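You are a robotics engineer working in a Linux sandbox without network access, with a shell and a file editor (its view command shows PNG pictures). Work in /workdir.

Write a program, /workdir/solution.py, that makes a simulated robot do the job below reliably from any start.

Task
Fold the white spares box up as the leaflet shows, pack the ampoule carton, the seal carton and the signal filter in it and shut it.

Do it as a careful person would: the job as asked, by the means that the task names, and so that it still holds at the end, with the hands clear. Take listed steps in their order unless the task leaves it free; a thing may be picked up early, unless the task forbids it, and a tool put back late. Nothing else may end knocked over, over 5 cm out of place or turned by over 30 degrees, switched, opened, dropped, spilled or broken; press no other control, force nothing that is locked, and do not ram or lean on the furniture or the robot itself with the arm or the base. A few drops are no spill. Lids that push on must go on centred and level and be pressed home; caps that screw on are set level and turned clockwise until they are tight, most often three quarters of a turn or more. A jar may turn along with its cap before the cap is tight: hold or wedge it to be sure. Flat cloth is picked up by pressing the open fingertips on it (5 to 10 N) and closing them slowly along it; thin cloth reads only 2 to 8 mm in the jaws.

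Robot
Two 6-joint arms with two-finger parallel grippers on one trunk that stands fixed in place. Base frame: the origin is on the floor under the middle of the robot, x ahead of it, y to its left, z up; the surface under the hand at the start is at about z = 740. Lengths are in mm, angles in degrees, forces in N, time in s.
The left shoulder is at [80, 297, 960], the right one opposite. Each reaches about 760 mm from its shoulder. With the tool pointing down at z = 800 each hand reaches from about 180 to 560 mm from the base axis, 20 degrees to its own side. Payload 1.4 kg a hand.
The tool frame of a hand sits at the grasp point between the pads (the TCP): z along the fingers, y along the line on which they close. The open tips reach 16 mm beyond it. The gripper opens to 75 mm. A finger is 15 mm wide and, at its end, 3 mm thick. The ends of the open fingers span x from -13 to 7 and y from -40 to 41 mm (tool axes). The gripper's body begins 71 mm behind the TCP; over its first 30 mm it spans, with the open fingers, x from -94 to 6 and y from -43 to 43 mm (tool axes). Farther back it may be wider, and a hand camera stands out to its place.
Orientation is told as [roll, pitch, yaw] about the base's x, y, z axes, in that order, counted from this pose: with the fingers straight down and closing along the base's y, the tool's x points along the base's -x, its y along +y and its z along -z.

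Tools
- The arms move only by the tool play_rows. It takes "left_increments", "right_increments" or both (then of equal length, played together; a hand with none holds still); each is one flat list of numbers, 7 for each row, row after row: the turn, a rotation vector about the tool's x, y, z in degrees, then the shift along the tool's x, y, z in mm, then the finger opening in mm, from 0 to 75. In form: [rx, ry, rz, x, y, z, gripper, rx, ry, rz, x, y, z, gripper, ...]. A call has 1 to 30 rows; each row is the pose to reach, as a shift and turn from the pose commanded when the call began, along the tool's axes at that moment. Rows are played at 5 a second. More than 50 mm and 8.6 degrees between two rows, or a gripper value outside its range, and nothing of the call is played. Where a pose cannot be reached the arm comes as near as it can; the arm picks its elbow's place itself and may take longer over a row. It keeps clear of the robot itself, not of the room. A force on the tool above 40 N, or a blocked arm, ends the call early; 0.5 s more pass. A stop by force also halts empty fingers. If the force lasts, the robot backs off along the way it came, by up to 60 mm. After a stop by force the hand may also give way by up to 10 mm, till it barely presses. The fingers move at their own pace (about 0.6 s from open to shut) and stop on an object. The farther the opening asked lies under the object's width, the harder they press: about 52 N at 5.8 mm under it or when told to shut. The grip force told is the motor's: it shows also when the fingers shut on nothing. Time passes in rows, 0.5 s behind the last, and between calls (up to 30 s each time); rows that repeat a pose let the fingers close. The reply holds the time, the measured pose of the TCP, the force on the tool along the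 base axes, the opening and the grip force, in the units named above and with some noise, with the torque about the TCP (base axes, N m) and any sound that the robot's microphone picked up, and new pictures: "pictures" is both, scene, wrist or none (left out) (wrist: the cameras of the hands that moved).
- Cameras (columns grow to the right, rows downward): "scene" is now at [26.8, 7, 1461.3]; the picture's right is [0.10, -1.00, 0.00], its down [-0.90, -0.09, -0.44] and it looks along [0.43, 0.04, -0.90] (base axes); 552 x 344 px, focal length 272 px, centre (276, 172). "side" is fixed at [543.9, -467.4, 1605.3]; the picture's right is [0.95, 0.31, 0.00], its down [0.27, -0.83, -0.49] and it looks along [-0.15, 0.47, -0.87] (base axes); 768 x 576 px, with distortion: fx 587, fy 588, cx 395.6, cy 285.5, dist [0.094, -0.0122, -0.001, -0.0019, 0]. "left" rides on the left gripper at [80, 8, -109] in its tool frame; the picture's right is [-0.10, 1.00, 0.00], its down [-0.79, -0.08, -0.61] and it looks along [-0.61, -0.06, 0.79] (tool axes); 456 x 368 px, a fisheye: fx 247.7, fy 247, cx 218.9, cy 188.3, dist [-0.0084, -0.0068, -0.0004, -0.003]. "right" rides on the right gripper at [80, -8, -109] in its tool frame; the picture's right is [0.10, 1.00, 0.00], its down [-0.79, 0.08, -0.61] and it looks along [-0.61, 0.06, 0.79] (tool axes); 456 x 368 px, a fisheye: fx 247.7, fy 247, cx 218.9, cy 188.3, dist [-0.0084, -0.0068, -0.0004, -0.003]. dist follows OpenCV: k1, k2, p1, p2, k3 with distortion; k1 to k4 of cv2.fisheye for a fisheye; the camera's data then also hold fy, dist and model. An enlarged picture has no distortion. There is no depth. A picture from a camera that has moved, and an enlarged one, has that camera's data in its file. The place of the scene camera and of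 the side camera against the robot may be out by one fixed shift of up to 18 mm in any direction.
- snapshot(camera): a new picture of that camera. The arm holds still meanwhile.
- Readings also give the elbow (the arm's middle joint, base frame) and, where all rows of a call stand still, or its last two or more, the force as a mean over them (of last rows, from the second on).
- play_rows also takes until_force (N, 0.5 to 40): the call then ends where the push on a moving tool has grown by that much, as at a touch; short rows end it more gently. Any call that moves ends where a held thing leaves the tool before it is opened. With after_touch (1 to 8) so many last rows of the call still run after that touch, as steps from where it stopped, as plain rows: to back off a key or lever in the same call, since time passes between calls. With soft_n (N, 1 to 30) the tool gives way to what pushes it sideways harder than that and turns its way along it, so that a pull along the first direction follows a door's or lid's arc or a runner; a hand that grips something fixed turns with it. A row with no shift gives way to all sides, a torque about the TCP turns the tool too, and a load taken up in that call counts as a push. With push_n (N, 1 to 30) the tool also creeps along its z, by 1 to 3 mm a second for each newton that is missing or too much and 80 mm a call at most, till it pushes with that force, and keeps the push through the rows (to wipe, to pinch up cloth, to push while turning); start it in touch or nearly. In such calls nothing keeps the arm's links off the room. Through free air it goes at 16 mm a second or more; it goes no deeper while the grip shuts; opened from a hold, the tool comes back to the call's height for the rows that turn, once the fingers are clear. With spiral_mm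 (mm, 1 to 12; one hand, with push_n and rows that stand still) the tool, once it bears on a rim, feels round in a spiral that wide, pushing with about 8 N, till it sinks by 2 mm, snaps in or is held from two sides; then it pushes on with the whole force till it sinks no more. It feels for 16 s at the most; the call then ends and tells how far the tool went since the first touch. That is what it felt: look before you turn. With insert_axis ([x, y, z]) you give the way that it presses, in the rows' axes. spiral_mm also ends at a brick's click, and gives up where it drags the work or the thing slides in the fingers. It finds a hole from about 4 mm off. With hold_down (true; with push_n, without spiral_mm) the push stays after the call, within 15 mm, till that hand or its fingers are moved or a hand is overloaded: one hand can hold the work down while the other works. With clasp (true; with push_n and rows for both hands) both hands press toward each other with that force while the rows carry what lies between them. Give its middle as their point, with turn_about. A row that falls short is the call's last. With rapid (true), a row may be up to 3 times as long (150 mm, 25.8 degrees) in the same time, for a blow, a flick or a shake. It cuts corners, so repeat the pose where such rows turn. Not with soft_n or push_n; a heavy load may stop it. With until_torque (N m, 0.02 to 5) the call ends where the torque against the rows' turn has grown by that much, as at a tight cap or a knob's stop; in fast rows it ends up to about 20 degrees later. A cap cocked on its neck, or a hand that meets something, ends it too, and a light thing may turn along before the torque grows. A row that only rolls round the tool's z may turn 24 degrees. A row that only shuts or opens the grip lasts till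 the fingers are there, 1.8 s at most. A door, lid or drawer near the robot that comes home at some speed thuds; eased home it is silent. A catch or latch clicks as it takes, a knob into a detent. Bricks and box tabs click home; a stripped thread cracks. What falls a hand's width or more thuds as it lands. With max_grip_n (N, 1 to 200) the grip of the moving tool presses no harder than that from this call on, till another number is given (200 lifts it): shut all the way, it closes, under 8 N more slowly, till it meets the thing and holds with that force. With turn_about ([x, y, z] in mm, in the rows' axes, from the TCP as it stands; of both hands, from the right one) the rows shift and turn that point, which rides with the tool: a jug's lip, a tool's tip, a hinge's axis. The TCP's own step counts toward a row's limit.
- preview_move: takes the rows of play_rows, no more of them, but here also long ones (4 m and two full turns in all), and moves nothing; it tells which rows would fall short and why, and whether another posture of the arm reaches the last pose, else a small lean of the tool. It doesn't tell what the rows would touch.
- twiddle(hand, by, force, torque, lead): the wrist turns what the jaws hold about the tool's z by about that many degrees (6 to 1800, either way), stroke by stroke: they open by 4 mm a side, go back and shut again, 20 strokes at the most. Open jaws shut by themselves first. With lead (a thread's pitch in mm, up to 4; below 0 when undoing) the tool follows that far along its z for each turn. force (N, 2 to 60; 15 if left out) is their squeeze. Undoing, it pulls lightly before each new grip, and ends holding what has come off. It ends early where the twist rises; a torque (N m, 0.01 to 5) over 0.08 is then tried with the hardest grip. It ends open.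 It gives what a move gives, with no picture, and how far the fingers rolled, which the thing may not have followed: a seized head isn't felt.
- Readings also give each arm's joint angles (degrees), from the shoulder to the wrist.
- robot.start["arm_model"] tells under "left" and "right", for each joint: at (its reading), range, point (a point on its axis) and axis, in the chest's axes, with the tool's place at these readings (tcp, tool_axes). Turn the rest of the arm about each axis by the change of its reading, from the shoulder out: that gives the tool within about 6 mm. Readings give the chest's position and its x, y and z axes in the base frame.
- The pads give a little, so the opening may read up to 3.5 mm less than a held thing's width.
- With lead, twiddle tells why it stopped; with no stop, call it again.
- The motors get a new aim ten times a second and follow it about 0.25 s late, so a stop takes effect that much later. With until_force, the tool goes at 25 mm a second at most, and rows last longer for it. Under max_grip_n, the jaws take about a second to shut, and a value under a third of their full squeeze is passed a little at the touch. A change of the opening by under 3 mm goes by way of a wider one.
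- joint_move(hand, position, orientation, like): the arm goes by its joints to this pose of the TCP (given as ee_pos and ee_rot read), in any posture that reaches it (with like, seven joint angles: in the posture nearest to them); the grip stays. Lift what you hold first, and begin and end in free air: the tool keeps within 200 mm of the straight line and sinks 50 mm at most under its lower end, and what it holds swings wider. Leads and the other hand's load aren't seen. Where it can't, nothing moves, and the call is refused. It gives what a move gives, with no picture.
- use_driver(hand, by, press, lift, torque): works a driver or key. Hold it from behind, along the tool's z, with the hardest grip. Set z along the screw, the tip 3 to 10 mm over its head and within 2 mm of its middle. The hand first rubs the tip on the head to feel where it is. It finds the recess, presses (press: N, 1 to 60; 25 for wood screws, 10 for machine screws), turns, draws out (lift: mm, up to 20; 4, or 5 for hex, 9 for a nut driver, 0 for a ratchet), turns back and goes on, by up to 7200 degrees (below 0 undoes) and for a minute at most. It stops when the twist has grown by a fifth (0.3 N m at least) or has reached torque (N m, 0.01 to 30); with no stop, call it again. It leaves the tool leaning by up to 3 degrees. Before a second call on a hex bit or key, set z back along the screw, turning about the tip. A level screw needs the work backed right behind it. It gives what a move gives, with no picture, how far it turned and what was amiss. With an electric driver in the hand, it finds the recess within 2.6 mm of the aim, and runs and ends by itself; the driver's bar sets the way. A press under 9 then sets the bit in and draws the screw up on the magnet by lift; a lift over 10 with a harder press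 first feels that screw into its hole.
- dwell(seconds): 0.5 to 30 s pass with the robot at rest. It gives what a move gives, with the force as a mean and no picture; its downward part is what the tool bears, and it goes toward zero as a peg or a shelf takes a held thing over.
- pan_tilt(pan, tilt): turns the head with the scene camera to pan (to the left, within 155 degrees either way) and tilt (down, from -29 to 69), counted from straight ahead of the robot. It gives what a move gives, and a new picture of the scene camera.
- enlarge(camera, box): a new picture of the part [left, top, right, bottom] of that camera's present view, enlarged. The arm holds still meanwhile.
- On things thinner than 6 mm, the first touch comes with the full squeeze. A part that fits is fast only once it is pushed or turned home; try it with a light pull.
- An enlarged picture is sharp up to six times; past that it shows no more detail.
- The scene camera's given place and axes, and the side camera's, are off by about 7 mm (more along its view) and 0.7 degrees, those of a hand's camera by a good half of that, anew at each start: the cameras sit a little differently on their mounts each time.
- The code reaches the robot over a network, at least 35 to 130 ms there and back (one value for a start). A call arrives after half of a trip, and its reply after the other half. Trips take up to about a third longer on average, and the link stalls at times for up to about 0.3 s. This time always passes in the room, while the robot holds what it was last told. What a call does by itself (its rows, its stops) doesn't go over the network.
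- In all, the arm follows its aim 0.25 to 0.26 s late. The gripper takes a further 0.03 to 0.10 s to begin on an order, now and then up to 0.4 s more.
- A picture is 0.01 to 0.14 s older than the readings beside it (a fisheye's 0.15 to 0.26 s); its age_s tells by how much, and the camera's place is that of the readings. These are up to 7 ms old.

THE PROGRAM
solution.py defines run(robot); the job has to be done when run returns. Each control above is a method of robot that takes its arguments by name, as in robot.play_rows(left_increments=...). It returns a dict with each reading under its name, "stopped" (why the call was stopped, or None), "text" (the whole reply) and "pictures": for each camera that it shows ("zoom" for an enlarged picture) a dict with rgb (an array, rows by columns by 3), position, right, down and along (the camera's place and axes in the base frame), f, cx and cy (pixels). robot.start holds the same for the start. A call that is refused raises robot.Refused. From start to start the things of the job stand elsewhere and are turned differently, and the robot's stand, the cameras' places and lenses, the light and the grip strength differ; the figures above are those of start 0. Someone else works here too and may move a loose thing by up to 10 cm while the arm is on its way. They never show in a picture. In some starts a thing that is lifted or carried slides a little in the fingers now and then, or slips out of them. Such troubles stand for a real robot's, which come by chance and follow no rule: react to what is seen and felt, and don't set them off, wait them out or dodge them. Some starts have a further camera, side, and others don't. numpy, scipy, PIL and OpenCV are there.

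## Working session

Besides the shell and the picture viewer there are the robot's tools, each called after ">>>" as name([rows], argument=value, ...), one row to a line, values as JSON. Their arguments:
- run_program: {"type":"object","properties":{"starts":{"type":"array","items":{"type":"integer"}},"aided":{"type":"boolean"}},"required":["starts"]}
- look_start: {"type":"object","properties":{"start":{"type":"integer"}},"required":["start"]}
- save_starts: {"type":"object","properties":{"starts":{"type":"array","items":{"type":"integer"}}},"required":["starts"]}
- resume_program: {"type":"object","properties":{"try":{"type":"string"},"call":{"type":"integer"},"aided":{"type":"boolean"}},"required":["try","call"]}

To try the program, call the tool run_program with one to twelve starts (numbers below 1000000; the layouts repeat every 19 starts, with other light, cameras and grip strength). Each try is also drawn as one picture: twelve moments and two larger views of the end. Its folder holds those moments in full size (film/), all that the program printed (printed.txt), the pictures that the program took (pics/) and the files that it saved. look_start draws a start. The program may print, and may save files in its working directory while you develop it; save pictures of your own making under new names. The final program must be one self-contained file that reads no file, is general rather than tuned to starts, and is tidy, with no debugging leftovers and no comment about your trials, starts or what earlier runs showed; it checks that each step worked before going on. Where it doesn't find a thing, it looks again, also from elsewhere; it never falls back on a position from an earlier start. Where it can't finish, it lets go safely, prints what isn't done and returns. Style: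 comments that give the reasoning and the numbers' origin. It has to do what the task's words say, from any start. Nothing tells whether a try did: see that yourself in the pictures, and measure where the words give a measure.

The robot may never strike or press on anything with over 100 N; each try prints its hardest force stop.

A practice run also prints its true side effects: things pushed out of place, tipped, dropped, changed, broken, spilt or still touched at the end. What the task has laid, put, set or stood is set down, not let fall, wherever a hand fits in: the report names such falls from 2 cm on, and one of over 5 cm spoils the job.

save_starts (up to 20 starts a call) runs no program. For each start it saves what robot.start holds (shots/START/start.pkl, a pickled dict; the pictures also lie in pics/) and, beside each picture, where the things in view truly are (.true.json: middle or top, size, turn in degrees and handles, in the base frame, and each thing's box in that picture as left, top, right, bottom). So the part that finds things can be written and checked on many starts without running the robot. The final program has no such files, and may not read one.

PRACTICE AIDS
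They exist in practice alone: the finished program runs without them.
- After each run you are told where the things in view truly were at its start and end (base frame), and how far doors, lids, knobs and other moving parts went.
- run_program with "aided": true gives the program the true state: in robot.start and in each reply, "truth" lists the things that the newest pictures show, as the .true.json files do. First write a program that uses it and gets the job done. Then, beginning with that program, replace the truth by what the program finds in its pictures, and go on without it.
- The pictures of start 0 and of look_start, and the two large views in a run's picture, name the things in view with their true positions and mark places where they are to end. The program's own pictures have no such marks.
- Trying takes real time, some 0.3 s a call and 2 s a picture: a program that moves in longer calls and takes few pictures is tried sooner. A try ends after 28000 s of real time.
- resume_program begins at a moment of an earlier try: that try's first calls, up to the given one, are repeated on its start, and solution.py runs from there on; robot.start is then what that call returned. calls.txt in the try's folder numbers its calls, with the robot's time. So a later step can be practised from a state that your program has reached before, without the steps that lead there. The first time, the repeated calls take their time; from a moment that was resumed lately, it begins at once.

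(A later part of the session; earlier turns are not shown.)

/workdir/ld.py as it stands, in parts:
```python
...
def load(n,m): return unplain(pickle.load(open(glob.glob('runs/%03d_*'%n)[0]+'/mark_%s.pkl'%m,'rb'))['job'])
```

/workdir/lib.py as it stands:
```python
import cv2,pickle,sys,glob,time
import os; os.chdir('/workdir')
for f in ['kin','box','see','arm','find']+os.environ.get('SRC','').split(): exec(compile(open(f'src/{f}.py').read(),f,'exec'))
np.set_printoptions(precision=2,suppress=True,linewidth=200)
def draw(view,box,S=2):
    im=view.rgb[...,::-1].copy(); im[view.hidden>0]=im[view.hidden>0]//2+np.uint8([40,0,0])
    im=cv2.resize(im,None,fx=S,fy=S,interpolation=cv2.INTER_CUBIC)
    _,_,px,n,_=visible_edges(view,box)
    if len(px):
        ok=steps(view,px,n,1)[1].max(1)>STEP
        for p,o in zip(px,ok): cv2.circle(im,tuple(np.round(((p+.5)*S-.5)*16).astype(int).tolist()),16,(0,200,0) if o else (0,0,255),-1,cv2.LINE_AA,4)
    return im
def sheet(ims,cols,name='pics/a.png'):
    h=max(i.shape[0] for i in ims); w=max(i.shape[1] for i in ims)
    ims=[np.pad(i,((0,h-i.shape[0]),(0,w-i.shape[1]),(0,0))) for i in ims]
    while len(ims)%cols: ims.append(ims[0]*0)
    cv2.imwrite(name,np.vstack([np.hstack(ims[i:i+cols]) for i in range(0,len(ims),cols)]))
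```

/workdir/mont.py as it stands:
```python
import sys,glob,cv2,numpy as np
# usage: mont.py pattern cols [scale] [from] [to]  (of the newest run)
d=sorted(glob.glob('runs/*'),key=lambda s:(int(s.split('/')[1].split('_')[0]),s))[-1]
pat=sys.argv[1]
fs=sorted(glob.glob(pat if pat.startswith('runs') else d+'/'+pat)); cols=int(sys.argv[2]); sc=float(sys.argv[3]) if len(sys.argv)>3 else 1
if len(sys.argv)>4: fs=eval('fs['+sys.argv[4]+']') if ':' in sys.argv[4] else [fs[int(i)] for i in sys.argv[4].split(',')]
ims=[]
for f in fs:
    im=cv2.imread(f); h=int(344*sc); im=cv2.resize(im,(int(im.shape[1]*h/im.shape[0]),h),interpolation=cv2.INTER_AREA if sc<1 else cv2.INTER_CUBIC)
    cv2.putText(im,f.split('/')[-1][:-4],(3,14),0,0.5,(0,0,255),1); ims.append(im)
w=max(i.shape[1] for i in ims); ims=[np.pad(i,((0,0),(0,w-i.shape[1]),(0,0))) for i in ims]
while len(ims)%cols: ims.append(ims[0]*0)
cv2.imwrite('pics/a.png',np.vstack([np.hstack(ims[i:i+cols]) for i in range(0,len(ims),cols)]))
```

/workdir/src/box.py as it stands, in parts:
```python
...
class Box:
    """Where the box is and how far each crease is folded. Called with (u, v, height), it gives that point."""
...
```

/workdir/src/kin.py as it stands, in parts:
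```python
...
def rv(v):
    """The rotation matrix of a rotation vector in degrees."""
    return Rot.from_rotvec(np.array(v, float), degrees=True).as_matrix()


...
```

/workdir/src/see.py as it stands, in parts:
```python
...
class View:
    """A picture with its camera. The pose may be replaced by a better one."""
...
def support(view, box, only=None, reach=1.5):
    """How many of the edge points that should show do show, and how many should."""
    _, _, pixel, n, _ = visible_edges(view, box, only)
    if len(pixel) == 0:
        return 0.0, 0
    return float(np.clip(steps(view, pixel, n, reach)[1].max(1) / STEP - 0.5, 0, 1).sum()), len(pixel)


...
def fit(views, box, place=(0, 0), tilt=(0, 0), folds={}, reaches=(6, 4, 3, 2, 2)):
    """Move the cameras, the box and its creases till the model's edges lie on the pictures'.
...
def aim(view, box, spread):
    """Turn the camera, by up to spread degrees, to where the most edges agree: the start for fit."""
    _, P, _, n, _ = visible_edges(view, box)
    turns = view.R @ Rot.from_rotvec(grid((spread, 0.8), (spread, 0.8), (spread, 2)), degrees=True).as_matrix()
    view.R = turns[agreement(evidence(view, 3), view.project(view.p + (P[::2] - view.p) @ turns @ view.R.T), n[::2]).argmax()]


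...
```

```bash
cd /workdir && grep -n 'cal ' runs/058_start*/log.txt | cut -c1-150; cat src/fold.py
```

```text
runs/058_start15/log.txt:5:cal left 8 [0.5 0.7 0.5 0.3 1.  0.5 0.6 0.8] t66  | 334 -111 741 y21 t0
runs/058_start15/log.txt:7:cal right 10 [0.6 0.8 0.9 1.1 1.2 1.  0.7 0.3 1.1 1. ] t126  | 334 -111 741 y21 t0
runs/058_start20/log.txt:5:cal left 11 [1.2 0.4 0.6 0.6 1.2 0.8 1.5 0.6 1.  1.  0.8] t66  | 321 76 741 y-28 t0
runs/058_start20/log.txt:7:cal right 12 [0.5 1.1 1.  0.6 1.4 0.8 0.8 1.  1.2 1.3 0.9 0.9] t126  | 321 76 741 y-28 t0
runs/058_start23/log.txt:5:cal left 11 [1.4 0.8 0.9 0.7 1.  0.3 0.7 0.8 0.9 0.7 0.7] t65  | 382 -148 741 y-15 t0
runs/058_start23/log.txt:7:cal right 12 [0.8 0.7 1.9 1.7 1.7 2.1 0.9 0.7 1.  0.9 0.4 1.1] t127  | 382 -148 741 y-15 t0
runs/058_start24/log.txt:5:cal left 9 [0.7 0.3 0.6 0.7 0.5 1.2 0.7 0.8 0.8] t69  | 307 -70 741 y-6 t0
runs/058_start24/log.txt:7:cal right 10 [0.9 1.  1.1 1.8 1.2 0.9 0.7 1.1 1.6 1.1] t132  | 307 -70 741 y-6 t0
runs/058_start25/log.txt:5:cal left 12 [0.6 0.9 1.  0.3 1.3 0.9 0.6 0.5 1.1 0.9 0.5 1.1] t69  | 373 -38 741 y-3 t0
runs/058_start25/log.txt:7:cal right 12 [1.2 0.7 1.5 1.3 2.5 1.7 1.  0.9 0.8 1.2 0.7 1.1] t134  | 373 -38 741 y-3 t0
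runs/058_start26/log.txt:5:cal left 6 [0.5 0.6 0.4 0.9 0.6 1.9] t69  | 303 63 741 y8 t0
runs/058_start26/log.txt:7:cal left 6 [0.6 0.6 0.4 0.9 0.7 2. ] t133  | 303 63 741 y8 t0
runs/058_start26/log.txt:9:cal left 6 [0.6 0.6 0.4 1.  0.5 1.6] t196  | 303 63 741 y8 t0
runs/058_start27/log.txt:5:cal left 12 [0.6 0.8 0.6 1.  1.4 1.1 0.7 0.8 1.2 1.  0.7 1.3] t65  | 378 -17 741 y5 t0
runs/058_start27/log.txt:7:cal right 12 [1.9 0.6 0.8 1.2 0.9 1.  0.6 0.6 0.9 0.6 1.1 1.6] t127  | 378 -17 741 y5 t0
runs/058_start29/log.txt:5:cal left 12 [1.1 0.7 1.1 0.5 0.9 1.  0.8 0.5 0.7 1.2 0.8 1.1] t66  | 428 -128 741 y-12 t0
runs/058_start29/log.txt:7:cal right 12 [1.1 0.4 1.7 1.5 1.3 2.1 0.6 0.9 0.7 1.3 0.5 0.5] t127  | 428 -128 741 y-12 t0
runs/058_start30/log.txt:5:cal left 12 [0.5 0.6 0.7 0.5 1.1 1.3 0.5 0.5 1.2 0.8 0.5 0.9] t66  | 419 -66 741 y4 t0
runs/058_start30/log.txt:7:cal right 12 [1.2 0.5 1.2 1.1 1.2 1.8 1.  0.9 0.6 1.1 0.9 0.8] t127  | 419 -66 741 y4 t0
runs/058_start31/log.txt:5:cal left 12 [0.4 0.7 0.5 1.1 1.6 0.8 0.8 0.8 1.3 0.8 1.  1.2] t68  | 413 0 741 y9 t0
runs/058_start31/log.txt:7:cal right 12 [1.4 0.5 0.9 0.9 1.6 1.2 0.6 0.5 0.8 0.8 1.  1.4] t130  | 413 0 741 y9 t0
runs/058_start33/log.txt:5:cal left 11 [1.3 0.9 0.9 0.6 0.7 1.4 0.6 0.9 1.  0.8 1.5] t68  | 310 -78 741 y-12 t0
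runs/058_start33/log.txt:7:cal right 11 [0.8 1.3 2.1 0.8 2.1 1.  0.7 0.6 0.7 1.3 0.9] t131  | 310 -78 741 y-12 t0
runs/058_start37/log.txt:5:cal left 9 [0.7 0.7 0.6 0.2 0.8 0.5 0.5 0.5 0.5] t65  | 370 -124 741 y26 t0
runs/058_start37/log.txt:7:cal right 12 [1.  1.1 0.2 1.  1.2 2.4 0.9 1.  0.7 0.5 1.2 0.8] t127  | 370 -124 741 y26 t0


# ---------------------------------------------------------------- folding a panel that lies on the table
def panel_length(name):
    _, at, way, outline = PANELS[name]
    return max(np.dot(np.subtract(corner, at), way) for corner in outline)


class Astride:
    """Poses of a hand that stands astride a crease: one fingertip on the parent panel, the other beyond the panel."""

    def __init__(self, box, name, along, turned):
        _, at, way, _ = PANELS[name]
        self.inward = -box.R @ [*way, 0]
        self.normal = box.R[:, 2]
        self.axis = np.cross(self.normal, self.inward)
        self.crease = box(*at, 0) + along * self.axis
        self.upright = tool_axes(-self.normal, turned * self.axis)
        self.inner = np.sign(self.upright[:, 1] @ self.inward)

    def pose(self, place, height, lean, gap, press=0, shove=0, share=0, outer=False, twist=0):
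        """The inner fingertip's back (or the outer one's pad) at this distance inside the crease and this height.

        The hand leans inward, presses down and shoves inward; `share` of that goes through the outer fingertip.
        """
        at = [0, self.inner * (-gap / 2 if outer else gap / 2 + 3), 16]
        R = rv(twist * self.normal) @ rv(lean * self.axis) @ self.upright
        pose = touching(self.crease + place * self.inward + height * self.normal, R, gap, at, shove * self.inward - press * UP)
        return pose.but(at=np.array([0, self.inner * (gap / 2 + 1.5) * (1 - 2 * share), 16]))

    def measured(self, arm, outer=False):
        d = arm.point([0, self.inner * (-arm.gap / 2 if outer else arm.gap / 2 + 3), 16]) - self.crease
        return d @ self.inward, d @ self.normal, np.degrees(np.arcsin(-arm.R[:, 2] @ self.inward))


def squeeze_gap(length, place, lean, angle):
    """The gap at which the outer finger holds a panel at this angle, the inner fingertip's back standing at `place`."""
    inner = place * cos(lean) - 3 * sin(lean) - 3
    if angle - lean < 90:       # the pad bears on the panel's edge
        return inner + length * cos(angle - lean) + 1.5 * sin(lean) + 1.5 * sin(angle - lean)
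    return ((place - 3 * cos(lean)) * sin(angle) + 3 * sin(lean) * cos(angle) + 1.5 * cos(angle) + 1.5) / sin(angle - lean)


class Creaser(Mover):
    def land(self, arm, astride, place, lean, press, share=0):
        """Set the open hand down, the inner fingertip at this place. Tells where it got to."""
        rig = self.rig
        rig.must(arm, astride.pose(place, 14, lean, 75), astride.pose(place, 9, lean, 75), speed=60)
        rig.settle(arm)
        rig.must(arm, astride.pose(place, CARD, lean, 75), astride.pose(place, CARD, lean, 75, 6, 0, share),
                 astride.pose(place, CARD, lean, 75, press, 0, share), speed=40)
        arm.trim = np.zeros(3)
        state(self, 'land %.1f' % place, arm, astride, self.name)  # DEV
        return astride.measured(arm)[0]

    def pinch(self, arm, astride, name, squeeze):
        """Land astride a low panel and close on its edge, by steps so that the jaws do not strike it."""
        length, now = panel_length(name), self.box.angle[name]
        # At -2.3 degrees the outer fingertip is on the table while the inner one is on the card.
        lean, share = (-2.5, 0.4) if now < 5 else (-1, 0)
        place = self.land(arm, astride, (67.5 if now < 3 else 70.5) - length * cos(now), lean, 26, share)
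        # A step ends at most 4 mm past the edge; with more, the limit on the squeeze makes it waver and the edge slips.
        # The outer fingertip sticks to the table as if it had met the edge; twisting the hand a little frees it.
        twists = (6, 0, -6, 0) if share else (0.1, -0.1, 0)
        for gap in min(71.5, squeeze_gap(length, place, lean, now) + 2) - 3.2 * np.arange(6):
            self.rig.play({arm: [astride.pose(place, CARD, lean, gap, 26, 3, 0.8 * share, twist=t) for t in twists]}, max_grip_n=squeeze)
            state(self, ' shut %.1f' % gap, arm, astride, name)  # DEV
            if arm.grip > 5:
                return place, lean
        if now < 30:        # a steeper panel gives way instead
            raise Trouble('the jaws found no edge')
        return place, lean

    def prise(self, arm, astride, name, firmness):
        """Raise a panel that lies flat or nearly so: pinch its edge against the parent panel and lean the hand over.

        The edge meets the pad too squarely to slide on it, so friction lifts it, and the fingers only keep hold of it.
        """
        length, now = panel_length(name), self.box.angle[name]
        place, first = self.pinch(arm, astride, name, 15)
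        depth = length * sin(now - first) - place * sin(first)
        leans = np.linspace(first, 29, 23)
        gaps = np.array([squeeze_gap(length, place, lean, lean + np.degrees(np.arcsin((depth + place * sin(lean)) / length))) for lean in leans])
        # The jaws keep ahead of the edge, the less so the more the press itself, acting askew, closes them.
        gaps = np.minimum.accumulate(np.minimum(arm.gap + gaps - gaps[0] - firmness * np.interp(leans, [0, 12, 30], [2.8, 2.2, 1]), arm.goal.gap))
        if not self.rig.play({arm: [astride.pose(place, CARD, lean, gap, 28 - lean / 5, 5) for lean, gap in zip(leans[1:], gaps[1:])]}):
            raise Trouble('the pinch was stopped')
        state(self, ' roll %.1f' % arm.goal.gap, arm, astride, name)  # DEV

    def coax(self, arm, astride, name):
        """Raise a panel that stands a little: pinch it and twist the hand to and fro about the inner fingertip.

        While the pad slides along the edge, friction no longer keeps the edge from climbing it.
        """
        length, now = panel_length(name), self.box.angle[name]
        place, lean = self.pinch(arm, astride, name, 12)
        upright = arm.gap - length * (cos(now) - cos(85))
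        for _ in range(8):
            gap = max(upright - 3, arm.gap - (7 if arm.grip > 5 else 10))
            rows = [astride.pose(place, CARD, lean, arm.gap, 25, 3, twist=13 * t).but(gap=gap) for t in (0.5, 1, 0.5, 0, -0.5, -1, -0.5, 0)]
            if not self.rig.play({arm: rows}):
                raise Trouble('the pinch was stopped')
            state(self, ' twist %.1f' % gap, arm, astride, name)  # DEV
            if arm.gap < upright:
                break

    def let_go(self, arm, astride):
        """Open by steps with the inner fingertip still down, so that the spring of the card cannot throw the blank."""
        place, _, lean = astride.measured(arm)
        opening = [astride.pose(place, CARD, lean, min(75, arm.gap + more), press) for more, press in ((8, 16), (20, 14), (35, 12), (75, 8))]
        self.rig.play({arm: opening + self.rig.line(opening[-1], astride.pose(place, CARD, 8, 75, 8), astride.pose(place, 12, 4, 75))},
                      max_grip_n=200)

    def fold_on(self, arm, astride, name, angle):
        """Fold a panel that is already raised farther, to this angle if it goes."""
        rig, length, now = self.rig, panel_length(name), self.box.angle[name]
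        place = self.land(arm, astride, min(length + 8, 74 - length * cos(now) - 1.5 * sin(now)), 1, 22)
        poses = [arm.goal]
        for fold in np.arange(now, angle + 0.5):
            # From 120 degrees on the outer fingertip rides on the panel, at three quarters of its length.
            ridden = np.degrees(np.arctan2(0.75 * length * sin(fold), place - 3 + 0.75 * length * cos(fold)))
            lean = min(np.clip((fold - 80) * 0.65, 2, 33), ridden)
            gap = max(0, squeeze_gap(length, place, lean, fold) - 1.5)
            pose = astride.pose(place, CARD, lean, gap, 24 - lean / 5, np.interp(fold, [now, now + 30, 140], [2, 5, 3]),
                                np.interp(fold, [70, 130, 170], [0, 0.35, 0.85]))
            if gap < poses[-1].gap - 3.2:
                poses.append(pose)
        rows = rig.line(*poses, pose.but(gap=poses[-1].gap), spin=30)
        if not rig.play({arm: rows + rows[-1:] * 3}, max_grip_n=30):
            raise Trouble('the fold was stopped')
        if name in SIDES:       # their ears keep them from being folded far, but a crease also sets with time
            rig.call('dwell', seconds=12)
        state(self, ' fold %.0f gap %.1f' % (angle, arm.goal.gap), arm, astride, name)  # DEV

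    def crease_options(self, name):
        """Which hand, where along the crease, and which way round. The hand on that end of the box comes first."""
        alongs = {'side': (0, -35, 35, -55, 55), 'wing': (0, -15, 15), 'flap': (0,)}[name[:4]]
        arms = self.rig.arms[::self.box.flip][::-1 if name in SIDES else 1]
        return [(name, arm, along, turned) for arm in arms for along in alongs for turned in (1, -1)]

    @staticmethod
    def crease_poses(box, name, arm, along, turned):
        astride, length = Astride(box, name, along, turned), panel_length(name)
        yield arm, astride.pose(length + 5, CARD, 33, 5, 17, 3, 0.6)
        yield arm, astride.pose(66 - length, CARD, -2.5, 75, 25, 3, 0.4)
        yield arm, astride.pose(66 - length, CARD, 29, 55, 22, 5)
        for twist in (-13, 13):
            yield arm, astride.pose(74 - length, CARD, -1, 65, 25, 3, twist=twist)
        yield arm, astride.pose(15, 55, 0, 75)

    def unknown(self, name):
        """The creases that folding this one may change. When a side is folded far over, the base bends its ears outward."""
        ears = [end + ' ear' + name[-1] for end in ('front', 'back') if name in SIDES and self.box.angle[name] >= 36]
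        return {name: (0, 110)} | dict.fromkeys(ears, (-51, 0))

    def crease(self, name, rest):
        """Fold a flat panel over so far that it springs back to rest at this angle: it keeps 0.6 of what exceeds 15 degrees."""
        over, options, option, idle = 15 + rest / 0.6, self.crease_options(name), None, 0
        self.name = name  # DEV
        for _ in range(20):
            if self.box.angle[name] > rest - 3:
                break
            # The pinches make the blank wander.
            if option is None or self.roomiest(partial(self.crease_poses, self.box), [option])[1] < -4 or self.fits(self.box) < -12:
                option = _, arm, along, turned = self.arrange(self.crease_poses, options)
                log('crease', name, arm.name, along, turned, 'room %.0f' % self.roomiest(partial(self.crease_poses, self.box), [option])[1])  # DEV
                astride = Astride(self.box, name, along, turned)
                self.watch(self.rig.other(arm), astride.crease)
                self.fly(arm, astride.pose(15, 55, 0, 75))
                self.look(arm)
            now, astride = self.box.angle[name], Astride(self.box, name, along, turned)
            try:
                # Where a try brought nothing, the next goes another way about it.
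                if now < (8 if idle % 2 else 13) or 13 <= now < 25 and idle % 2:
                    self.prise(arm, astride, name, (1, 0.65, 1.3)[idle % 3])
                elif now < 36:
                    self.coax(arm, astride, name)
                else:
                    self.fold_on(arm, astride, name, over)
                self.let_go(arm, astride)
            except Trouble:
                log('trouble')  # DEV
                self.withdraw(arm)
                option = None
            self.look(arm, self.unknown(name))
            idle = idle + 1 if self.box.angle[name] < min(now + 2.5, 36) else 0
            if idle % 4 == 3 and len(options) > 2:
                options, option = [other for other in options if other[1:] != (arm, along, turned)], None
            if now >= 0.7 * rest:
                over = min(165 if name in SIDES else 175, over + (rest - self.box.angle[name]) / 0.6)

    def creases(self, names, rest):
        for name in names:
            self.attempt(partial(self.crease, name, rest), lambda: self.box.angle[name] > rest - 3, {name: (0, 110)}, tries=4)
```

```bash
cd /workdir && python3 - <<'E'
import cv2,numpy as np
ims=[cv2.imread('runs/058_start23/fit029.jpg'),cv2.imread('runs/058_start25/fit037.jpg')]
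w=min(i.shape[1] for i in ims)
cv2.imwrite('pics/a.png',cv2.resize(np.vstack([i[:,:w] for i in ims]),None,fx=.7,fy=.7,interpolation=cv2.INTER_AREA))
E
grep -n '^ *3[2-4][0-9]\b' runs/058_start23/calls.txt | cut -c1-140 | head -30; ls runs/058_start26/pics | head -40 | tr '\n' ' '
```

```text
320:320 554.5 s play_rows
321:321 565.1 s dwell
322:322 568.7 s play_rows
323:323 569.7 s dwell
324:324 569.8 s snapshot
325:325 569.8 s snapshot
326:326 569.9 s enlarge
327:327 575.7 s play_rows
328:328 577.3 s play_rows
329:329 579.4 s play_rows
330:330 580.4 s dwell
331:331 580.4 s snapshot
332:332 580.5 s snapshot
333:333 580.6 s enlarge
334:334 583.1 s play_rows
335:335 587.3 s play_rows
336:336 589.5 s play_rows
337:337 590.4 s play_rows
338:338 591.6 s play_rows
339:339 593.5 s play_rows
340:340 597.3 s play_rows
341:341 599.1 s play_rows
342:342 600.1 s dwell
343:343 600.2 s snapshot
344:344 600.2 s snapshot
345:345 600.3 s enlarge
346:346 604.9 s play_rows
347:347 606.2 s play_rows
348:348 607.3 s play_rows
349:349 608.5 s play_rows
000_left.json 000_left.png 000_right.json 000_right.png 000_scene.json 000_scene.png 000_side.json 000_side.png 008_scene.json 008_scene.png 009_scene.json 009_scene.png 013_left.json 013_left.png 016_left.json 016_left.png 020_left.json 020_left.png 024_left.json 024_left.png 028_left.json 028_left.png 031_left.json 031_left.png 035_left.json 035_left.png 039_left.json 039_left.png 043_left.json 043_left.png 046_left.json 046_left.png 050_left.json 050_left.png 054_left.json 054_left.png 056_scene.json 056_scene.png 057_zoom.json 057_zoom.png 
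```

View /workdir/pics/a.png

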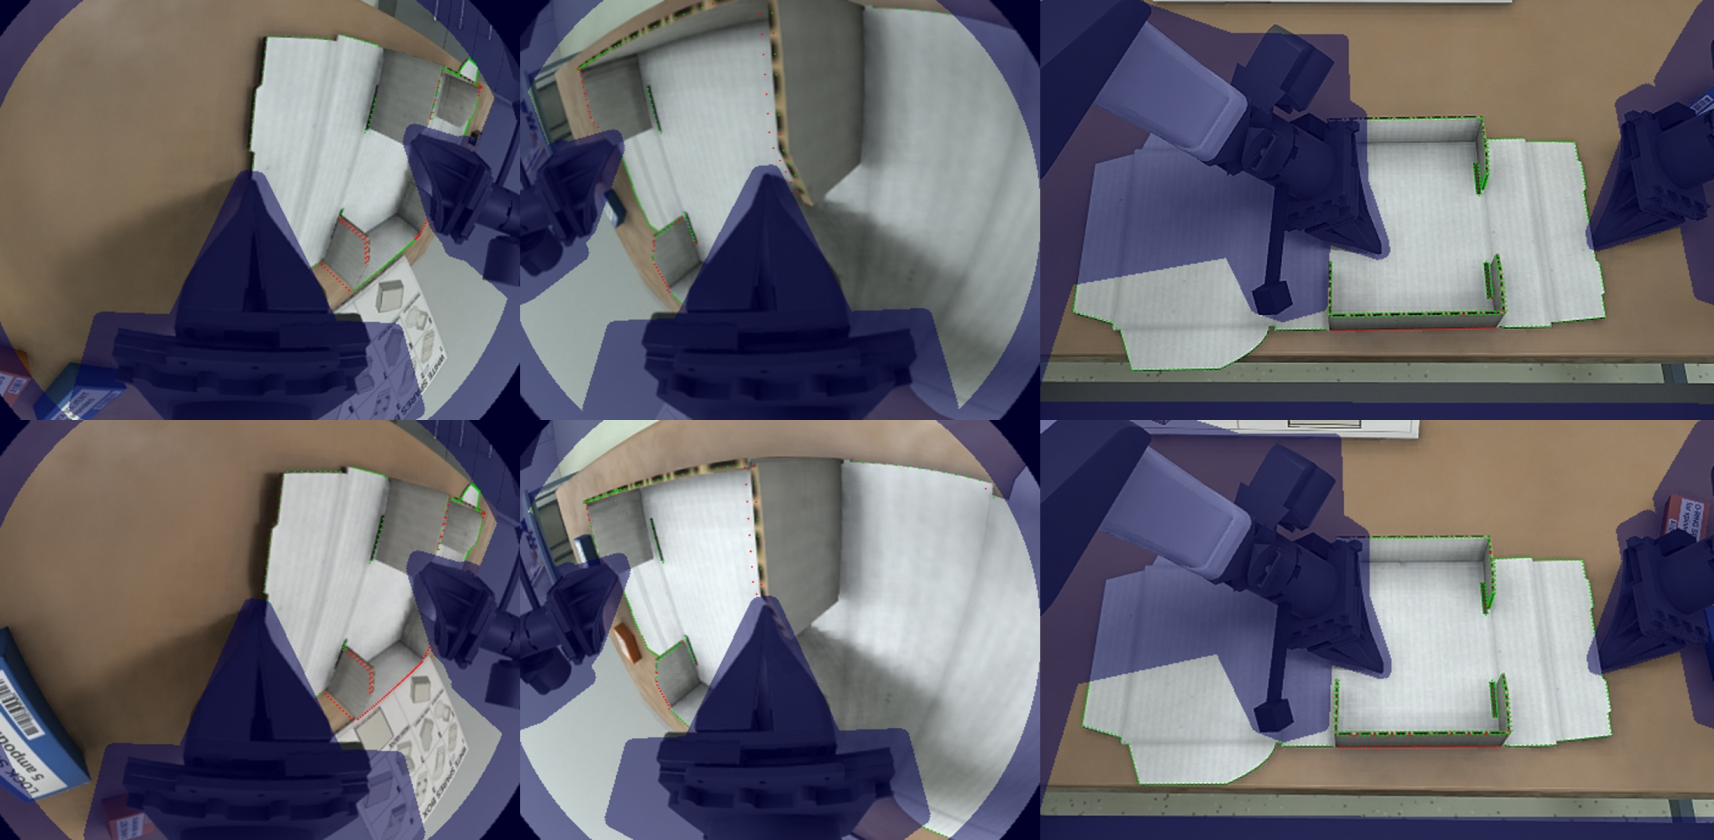

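```bash
cd /workdir && python3 mont.py 'runs/058_start26/pics/0[1-5]?_left.png' 4 0.8
```

```text
(no output)
```

View /workdir/pics/a.png

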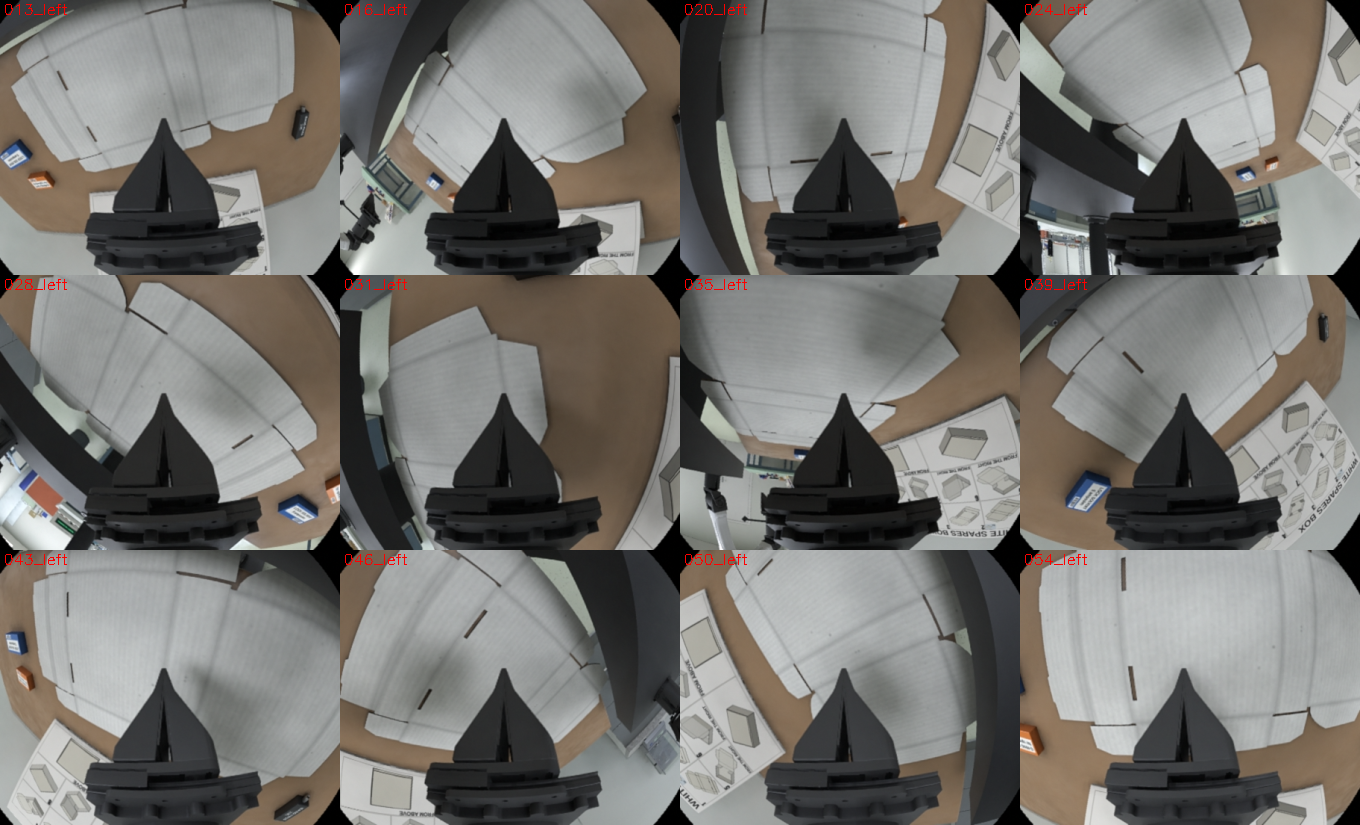

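```bash
cd /workdir && cat ld.py; grep -h survey runs/058_start*/log.txt | cut -c1-120; cat > /tmp/c.py <<'E'
import sys; sys.path.insert(0,'/workdir')
from ld import *
import glob,json,re
from PIL import Image
def pic(f):
    d=json.load(open(f[:-3]+'json')); d['rgb']=np.array(Image.open(f).convert('RGB')); return d
print(json.load(open('runs/058_start26/pics/013_left.json')).keys())
E
python3 /tmp/c.py
```

```text
import os; os.environ['SRC']='job move fold steps'
exec(open('/workdir/lib.py').read())
def unplain(o):
    if isinstance(o, (list, tuple)): return type(o)(unplain(x) for x in o)
    if isinstance(o, dict):
        d = {k: unplain(x) for k, x in o.items() if k != '__c'}
        if '__c' not in o: return d
        x = object.__new__(globals()[o['__c']]); x.__dict__.update(d); return x
    return o
def load(n,m): return unplain(pickle.load(open(glob.glob('runs/%03d_*'%n)[0]+'/mark_%s.pkl'%m,'rb'))['job'])
survey [ 336.1 -106.4  740. ] 21.212349397879592 leaflet [576. -44. 740.] edge 170.5054  | 334 -111 741 y21 t0
survey [314.3  77.  740. ] -27.456316818382557 leaflet [552. 163. 740.] edge 165.60826  | 321 76 741 y-28 t0
survey [ 402.6 -143.1  740. ] -15.451052081757092 leaflet [657.  25. 740.] edge 231.0  | 382 -148 741 y-15 t0
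survey [292.8 -61.8 740. ] -6.098531401436583 leaflet [546.  43. 740.] edge 179.55664  | 307 -70 741 y-6 t0
survey [375.7 -38.1 740. ] -3.212169154763712 leaflet [633. 139. 740.] edge 213.0  | 373 -38 741 y-3 t0
survey [305.1  75.5 740. ] 7.844845690955683 leaflet [543. 148. 740.] edge 178.74112  | 303 63 741 y8 t0
survey [375.6 -10.2 740. ] 5.175290571154407 leaflet [591. -35. 740.] edge 210.0  | 378 -17 741 y5 t0
survey [ 439.2 -133.1  740. ] -11.566733682240706 leaflet [618. -71. 740.] edge 222.0  | 428 -128 741 y-12 t0
survey [418.8 -58.5 740. ] 3.813314915841215 leaflet [621. -50. 740.] edge 210.0  | 419 -66 741 y4 t0
survey [401.3   1.4 740. ] 8.842262573899214 leaflet [588.  82. 740.] edge 213.0  | 413 0 741 y9 t0
survey [305.4 -74.1 740. ] -12.05819257879607 leaflet [528.  91. 740.] edge 180.40479  | 310 -78 741 y-12 t0
survey [ 369.6 -112.6  740. ] 26.241885530339633 leaflet [ 561. -140.  740.] edge 191.5049  | 370 -124 741 y26 t0
dict_keys(['position', 'right', 'down', 'along', 'f', 'cx', 'cy', 'fy', 'dist', 'model', 'age_s'])
```

```bash
cd /workdir && cat > t_cal.py <<'E'
from ld import *
import json,sys
from PIL import Image
def pic(f):
    d=json.load(open(f[:-3]+'json')); d['rgb']=np.array(Image.open(f).convert('RGB')); return d
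for s in sys.argv[1:]:
    d='runs/058_start%s/'%s
    l=[x for x in open(d+'log.txt') if x.startswith('survey')][0].replace('[',' ').replace(']',' ').split()
    box=Box(float(l[1]),float(l[2]),float(l[4]))
    out=[]
    for f in sorted(glob.glob(d+'pics/*_left.png'))[1:13]:
        v=View(pic(f),(25,4))
        v.hidden[cv2.dilate((v.rgb.max(2)<60).astype(np.uint8)*(np.arange(368)[:,None]>150).astype(np.uint8),np.ones((21,21),np.uint8))>0]=1
        aim(v,box,13); fit([v],box,reaches=(20,14,10,6,4,3,2,2)); a,b=support(v,box,reach=.5)
        v.R=v.R@rv([3,2,4]); fit([v],box,reaches=(3,2,2)); c,e=support(v,box,reach=.5)
        out.append('%.2f/%d(%.2f)'%(a/b,b,c/e))
    print(s,*out)
E
OMP_NUM_THREADS=1 python3 t_cal.py 26 24 15 37
```

```text
26 0.94/373(0.07) 0.80/279(0.23) 0.90/223(0.48) 0.87/239(0.18) 0.82/254(0.63) 0.79/112(0.01) 0.75/178(0.37) 1.00/233(0.82) 0.93/259(0.16) 0.76/235(0.17) 0.85/250(0.16) 0.96/182(0.94)
24 0.93/425(0.06) 0.82/349(0.18) 0.85/246(0.17) 0.99/251(0.19) 1.00/252(1.00) 0.99/150(0.23) 0.78/305(0.16) 1.00/237(0.10) 0.92/286(0.15) 0.99/160(0.12) 0.92/270(0.10) 0.91/146(0.11)
15 0.98/381(0.19) 0.79/238(0.11) 0.92/258(0.13) 0.98/270(0.32) 0.88/219(0.36) 0.85/135(0.85) 0.73/157(0.40) 0.96/168(0.26) 0.94/285(0.14) 0.72/114(0.32) 0.76/260(0.15) 0.95/134(0.15)
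37 1.00/374(0.27) 0.84/252(0.15) 0.99/263(0.17) 0.93/327(0.93) 0.95/172(0.52) 0.93/118(0.93) 0.73/109(0.08) 0.91/208(0.19) 0.95/339(0.11) 0.81/120(0.02) 0.92/252(0.19) 1.00/188(0.16)
```

```bash
cd /workdir && sed -n '/MARK pack/,$p' runs/058_start15/log.txt | sed -e 's/s-=[^|]*|/|/g' -e 's/f[ew][-+=][^|]*|/|/g' | cut -c1-200 | head -32; for s in 20 24 37; do echo == $s; grep -B6 -A4 'not where it was put' runs/058_start$s/log.txt | sed -e 's/s-=[^|]*|/|/g' -e 's/f[ew][-+=][^|]*|/|/g' | cut -c1-170; done
```

```text
MARK pack 683 1165.3
  item ampoule carton [ 430.8 -386.5] 133.0 t1183 ('TRUE', [431.0, -394.0, 750.0], 133.0, 0)
  item ampoule carton [ 435.4 -389.6] 132.0 t1187 ('TRUE', [431.0, -394.0, 750.0], 133.0, 0)
grip ampoule carton r t1191 [  64.1 -299.1    0.1] F [ 0.7 -0.1 -0.7] g 46.5 30.5 | 381 -92 741 y-3 t0
down ampoule carton r t1196 [ 24.  -23.7   5. ] F [0.2 0.1 0.2] g 46.5 30.2 | 381 -92 741 y-3 t0
  item ampoule carton [ 408.  -110.1] 177.0 t1199 ('TRUE', [403.0, -115.0, 753.0], 178.0, 0)
  item seal carton [ 356.5 -432.2] 2.0 t1202 ('TRUE', [356.0, -440.0, 750.0], -180.0, 0)
  item seal carton [ 322.7 -485.4] 2.0 t1205 ('TRUE', [320.0, -490.0, 750.0], 180.0, 0)
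  item seal carton [ 322.  -484.1] 179.0 t1208 ('TRUE', [320.0, -490.0, 750.0], 180.0, 0)
grip seal carton r t1213 [ -43.4 -400.3    3. ] F [0.4 0.5 1.9] g 40.4 30.0 | 381 -92 741 y-3 t0
down seal carton r t1218 [-25.7  38.2   5.3] F [ 0.7  0.6 -0.2] g 40.4 29.5 | 381 -92 741 y-3 t0
  item seal carton [359.3 -47.5] 177.0 t1222 ('TRUE', [355.0, -52.0, 753.0], 178.0, 0)
  item signal filter [476.7 382.3] 146.0 t1225 ('TRUE', [471.0, 377.0, 750.0], 148.0, 0)
TROUBLE there is no room left for the signal filter | 381 -92 741 y-3 t0
  look65 574/672 [384.5 -87.9  -0.3] y-2.6 | 381 -92 741 y-3 t0
  item signal filter [476.3 382.1] 145.0 t1225 ('TRUE', [471.0, 377.0, 750.0], 148.0, 0)
TROUBLE there is no room left for the signal filter | 381 -92 741 y-3 t0
  look66 563/656 [384.7 -88.   -0.3] y-2.6 | 381 -92 741 y-3 t0
  item signal filter [476.5 382. ] 145.0 t1225 ('TRUE', [471.0, 377.0, 750.0], 148.0, 0)
TROUBLE there is no room left for the signal filter | 381 -92 741 y-3 t0
  look67 565/657 [384.7 -88.   -0.3] y-2.6 | 381 -92 741 y-3 t0
  item signal filter [476.3 382.2] 145.0 t1225 ('TRUE', [471.0, 377.0, 750.0], 148.0, 0)
TROUBLE there is no room left for the signal filter | 381 -92 741 y-3 t0
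  look68 566/659 [384.8 -88.1  -0.3] y-2.6 | 381 -92 741 y-3 t0
  item signal filter [476.5 382.2] 145.0 t1225 ('TRUE', [471.0, 377.0, 750.0], 148.0, 0)
TROUBLE there is no room left for the signal filter | 381 -92 741 y-3 t0
  look69 566/658 [384.8 -88.1  -0.3] y-2.6 | 381 -92 741 y-3 t0
  item signal filter [476.6 382. ] 146.0 t1225 ('TRUE', [471.0, 377.0, 750.0], 148.0, 0)
TROUBLE there is no room left for the signal filter | 381 -92 741 y-3 t0
  look70 567/658 [384.8 -88.1  -0.3] y-2.6 | 381 -92 741 y-3 t0
  item signal filter [476.3 382.1] 145.0 t1225 ('TRUE', [471.0, 377.0, 750.0], 148.0, 0)
TROUBLE there is no room left for the signal filter | 381 -92 741 y-3 t0
== 20
down seal carton r t1330 [25.7 38.6  5.1] F [-0.7  1.   0.7] g 41.2 27.2 | 372 -86 741 y-2 t0
  item seal carton [396.7 -43.7] 0.0 t1333 ('TRUE', [397.0, -47.0, 753.0], 179.0, 0)
  item signal filter [465.1 441.6] 148.0 t1337 ('TRUE', [476.0, 439.0, 750.0], -31.0, 0)
  item signal filter [468.4 438.8] 151.0 t1340 ('TRUE', [476.0, 439.0, 750.0], -31.0, 0)
grip signal filter l t1346 [ 83.3 522.5   2.3] F [0.1 1.  1.2] g 29.8 28.2 | 373 -85 741 y-2 t0
down signal filter l t1352 [-58.5   5.5   7. ] F [-0.6  1.5 -0.1] g 29.8 28.6 | 373 -85 741 y-2 t0
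TROUBLE the signal filter is not where it was put | 373 -85 741 y-2 t0
  look75 593/651 [370.5 -82.8  -0.1] y-1.2 | 373 -85 741 y-2 t0
  item signal filter [314.7 -73.9] 87.0 t1364 ('TRUE', [318.0, -75.0, 753.0], -93.0, 0)
  item ampoule carton [ 391.8 -107.4] 2.0 t1364 ('TRUE', [394.0, -109.0, 753.0], -1.0, 0)
  item seal carton [394.5 -45.2] 1.0 t1364 ('TRUE', [397.0, -47.0, 753.0], 179.0, 0)
== 24
down seal carton r t1050 [23.3 35.8  5.5] F [ 0.9  0.4 -0.2] g 40.7 28.7 | 383 -87 741 y0 t0
  item seal carton [394.8 -41.4] 0.0 t1053 ('TRUE', [405.0, -51.0, 753.0], -179.0, 0)
  item signal filter [256.9 424.2] 68.0 t1057 ('TRUE', [267.0, 415.0, 750.0], -114.0, 0)
  item signal filter [256.1 423.5] 67.0 t1062 ('TRUE', [267.0, 415.0, 750.0], -114.0, 0)
grip signal filter l t1068 [-114.7  499.6    3.1] F [-0.4 -0.3  1.1] g 29.4 30.3 | 383 -87 741 y0 t0
down signal filter l t1077 [-56.6   1.8   6.8] F [-1.   2.1 -0.9] g 29.4 30.1 | 383 -87 741 y0 t0
TROUBLE the signal filter is not where it was put | 383 -87 741 y0 t0
  look49 583/641 [373.1 -77.5  -0.2] y0.0 | 383 -87 741 y0 t0
  item signal filter [316.4 -69.9] 89.0 t1089 ('TRUE', [328.0, -78.0, 753.0], 89.0, 0)
  item ampoule carton [ 392.3 -101.6] 3.0 t1089 ('TRUE', [403.0, -110.0, 753.0], 1.0, 0)
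  item seal carton [393.9 -42. ] 2.0 t1089 ('TRUE', [405.0, -51.0, 753.0], -179.0, 0)
== 37
down seal carton r t1150 [23.9 36.5  5.8] F [0.2 0.3 1. ] g 40.4 26.2 | 387 -92 741 y-1 t0
  item seal carton [413.1 -44.3] 178.0 t1153 ('TRUE', [409.0, -57.0, 753.0], 179.0, 0)
  item signal filter [353.9 377.6] 175.0 t1157 ('TRUE', [354.0, 364.0, 750.0], 0.0, 0)
  item signal filter [355.9 374.6] 2.0 t1161 ('TRUE', [354.0, 364.0, 750.0], 0.0, 0)
grip signal filter l t1166 [-41.2 453.5   2.2] F [-0.7 -0.3  0.2] g 29.6 28.2 | 387 -92 741 y-1 t0
down signal filter l t1172 [-57.1   2.5   9.9] F [-0.8  1.2 -0.2] g 29.6 29.0 | 387 -92 741 y-1 t0
TROUBLE the signal filter is not where it was put | 387 -92 741 y-1 t0
  look61 566/656 [385.9 -80.8  -0.2] y-1.0 | 387 -92 741 y-1 t0
  item signal filter [328.5 -73.4] 88.0 t1184 ('TRUE', [329.0, -84.0, 753.0], -91.0, 0)
  item ampoule carton [ 409.4 -106.1] 1.0 t1184 ('TRUE', [409.0, -117.0, 753.0], 0.0, 0)
  item seal carton [409.9 -45.6] 1.0 t1184 ('TRUE', [409.0, -57.0, 753.0], 179.0, 0)
```

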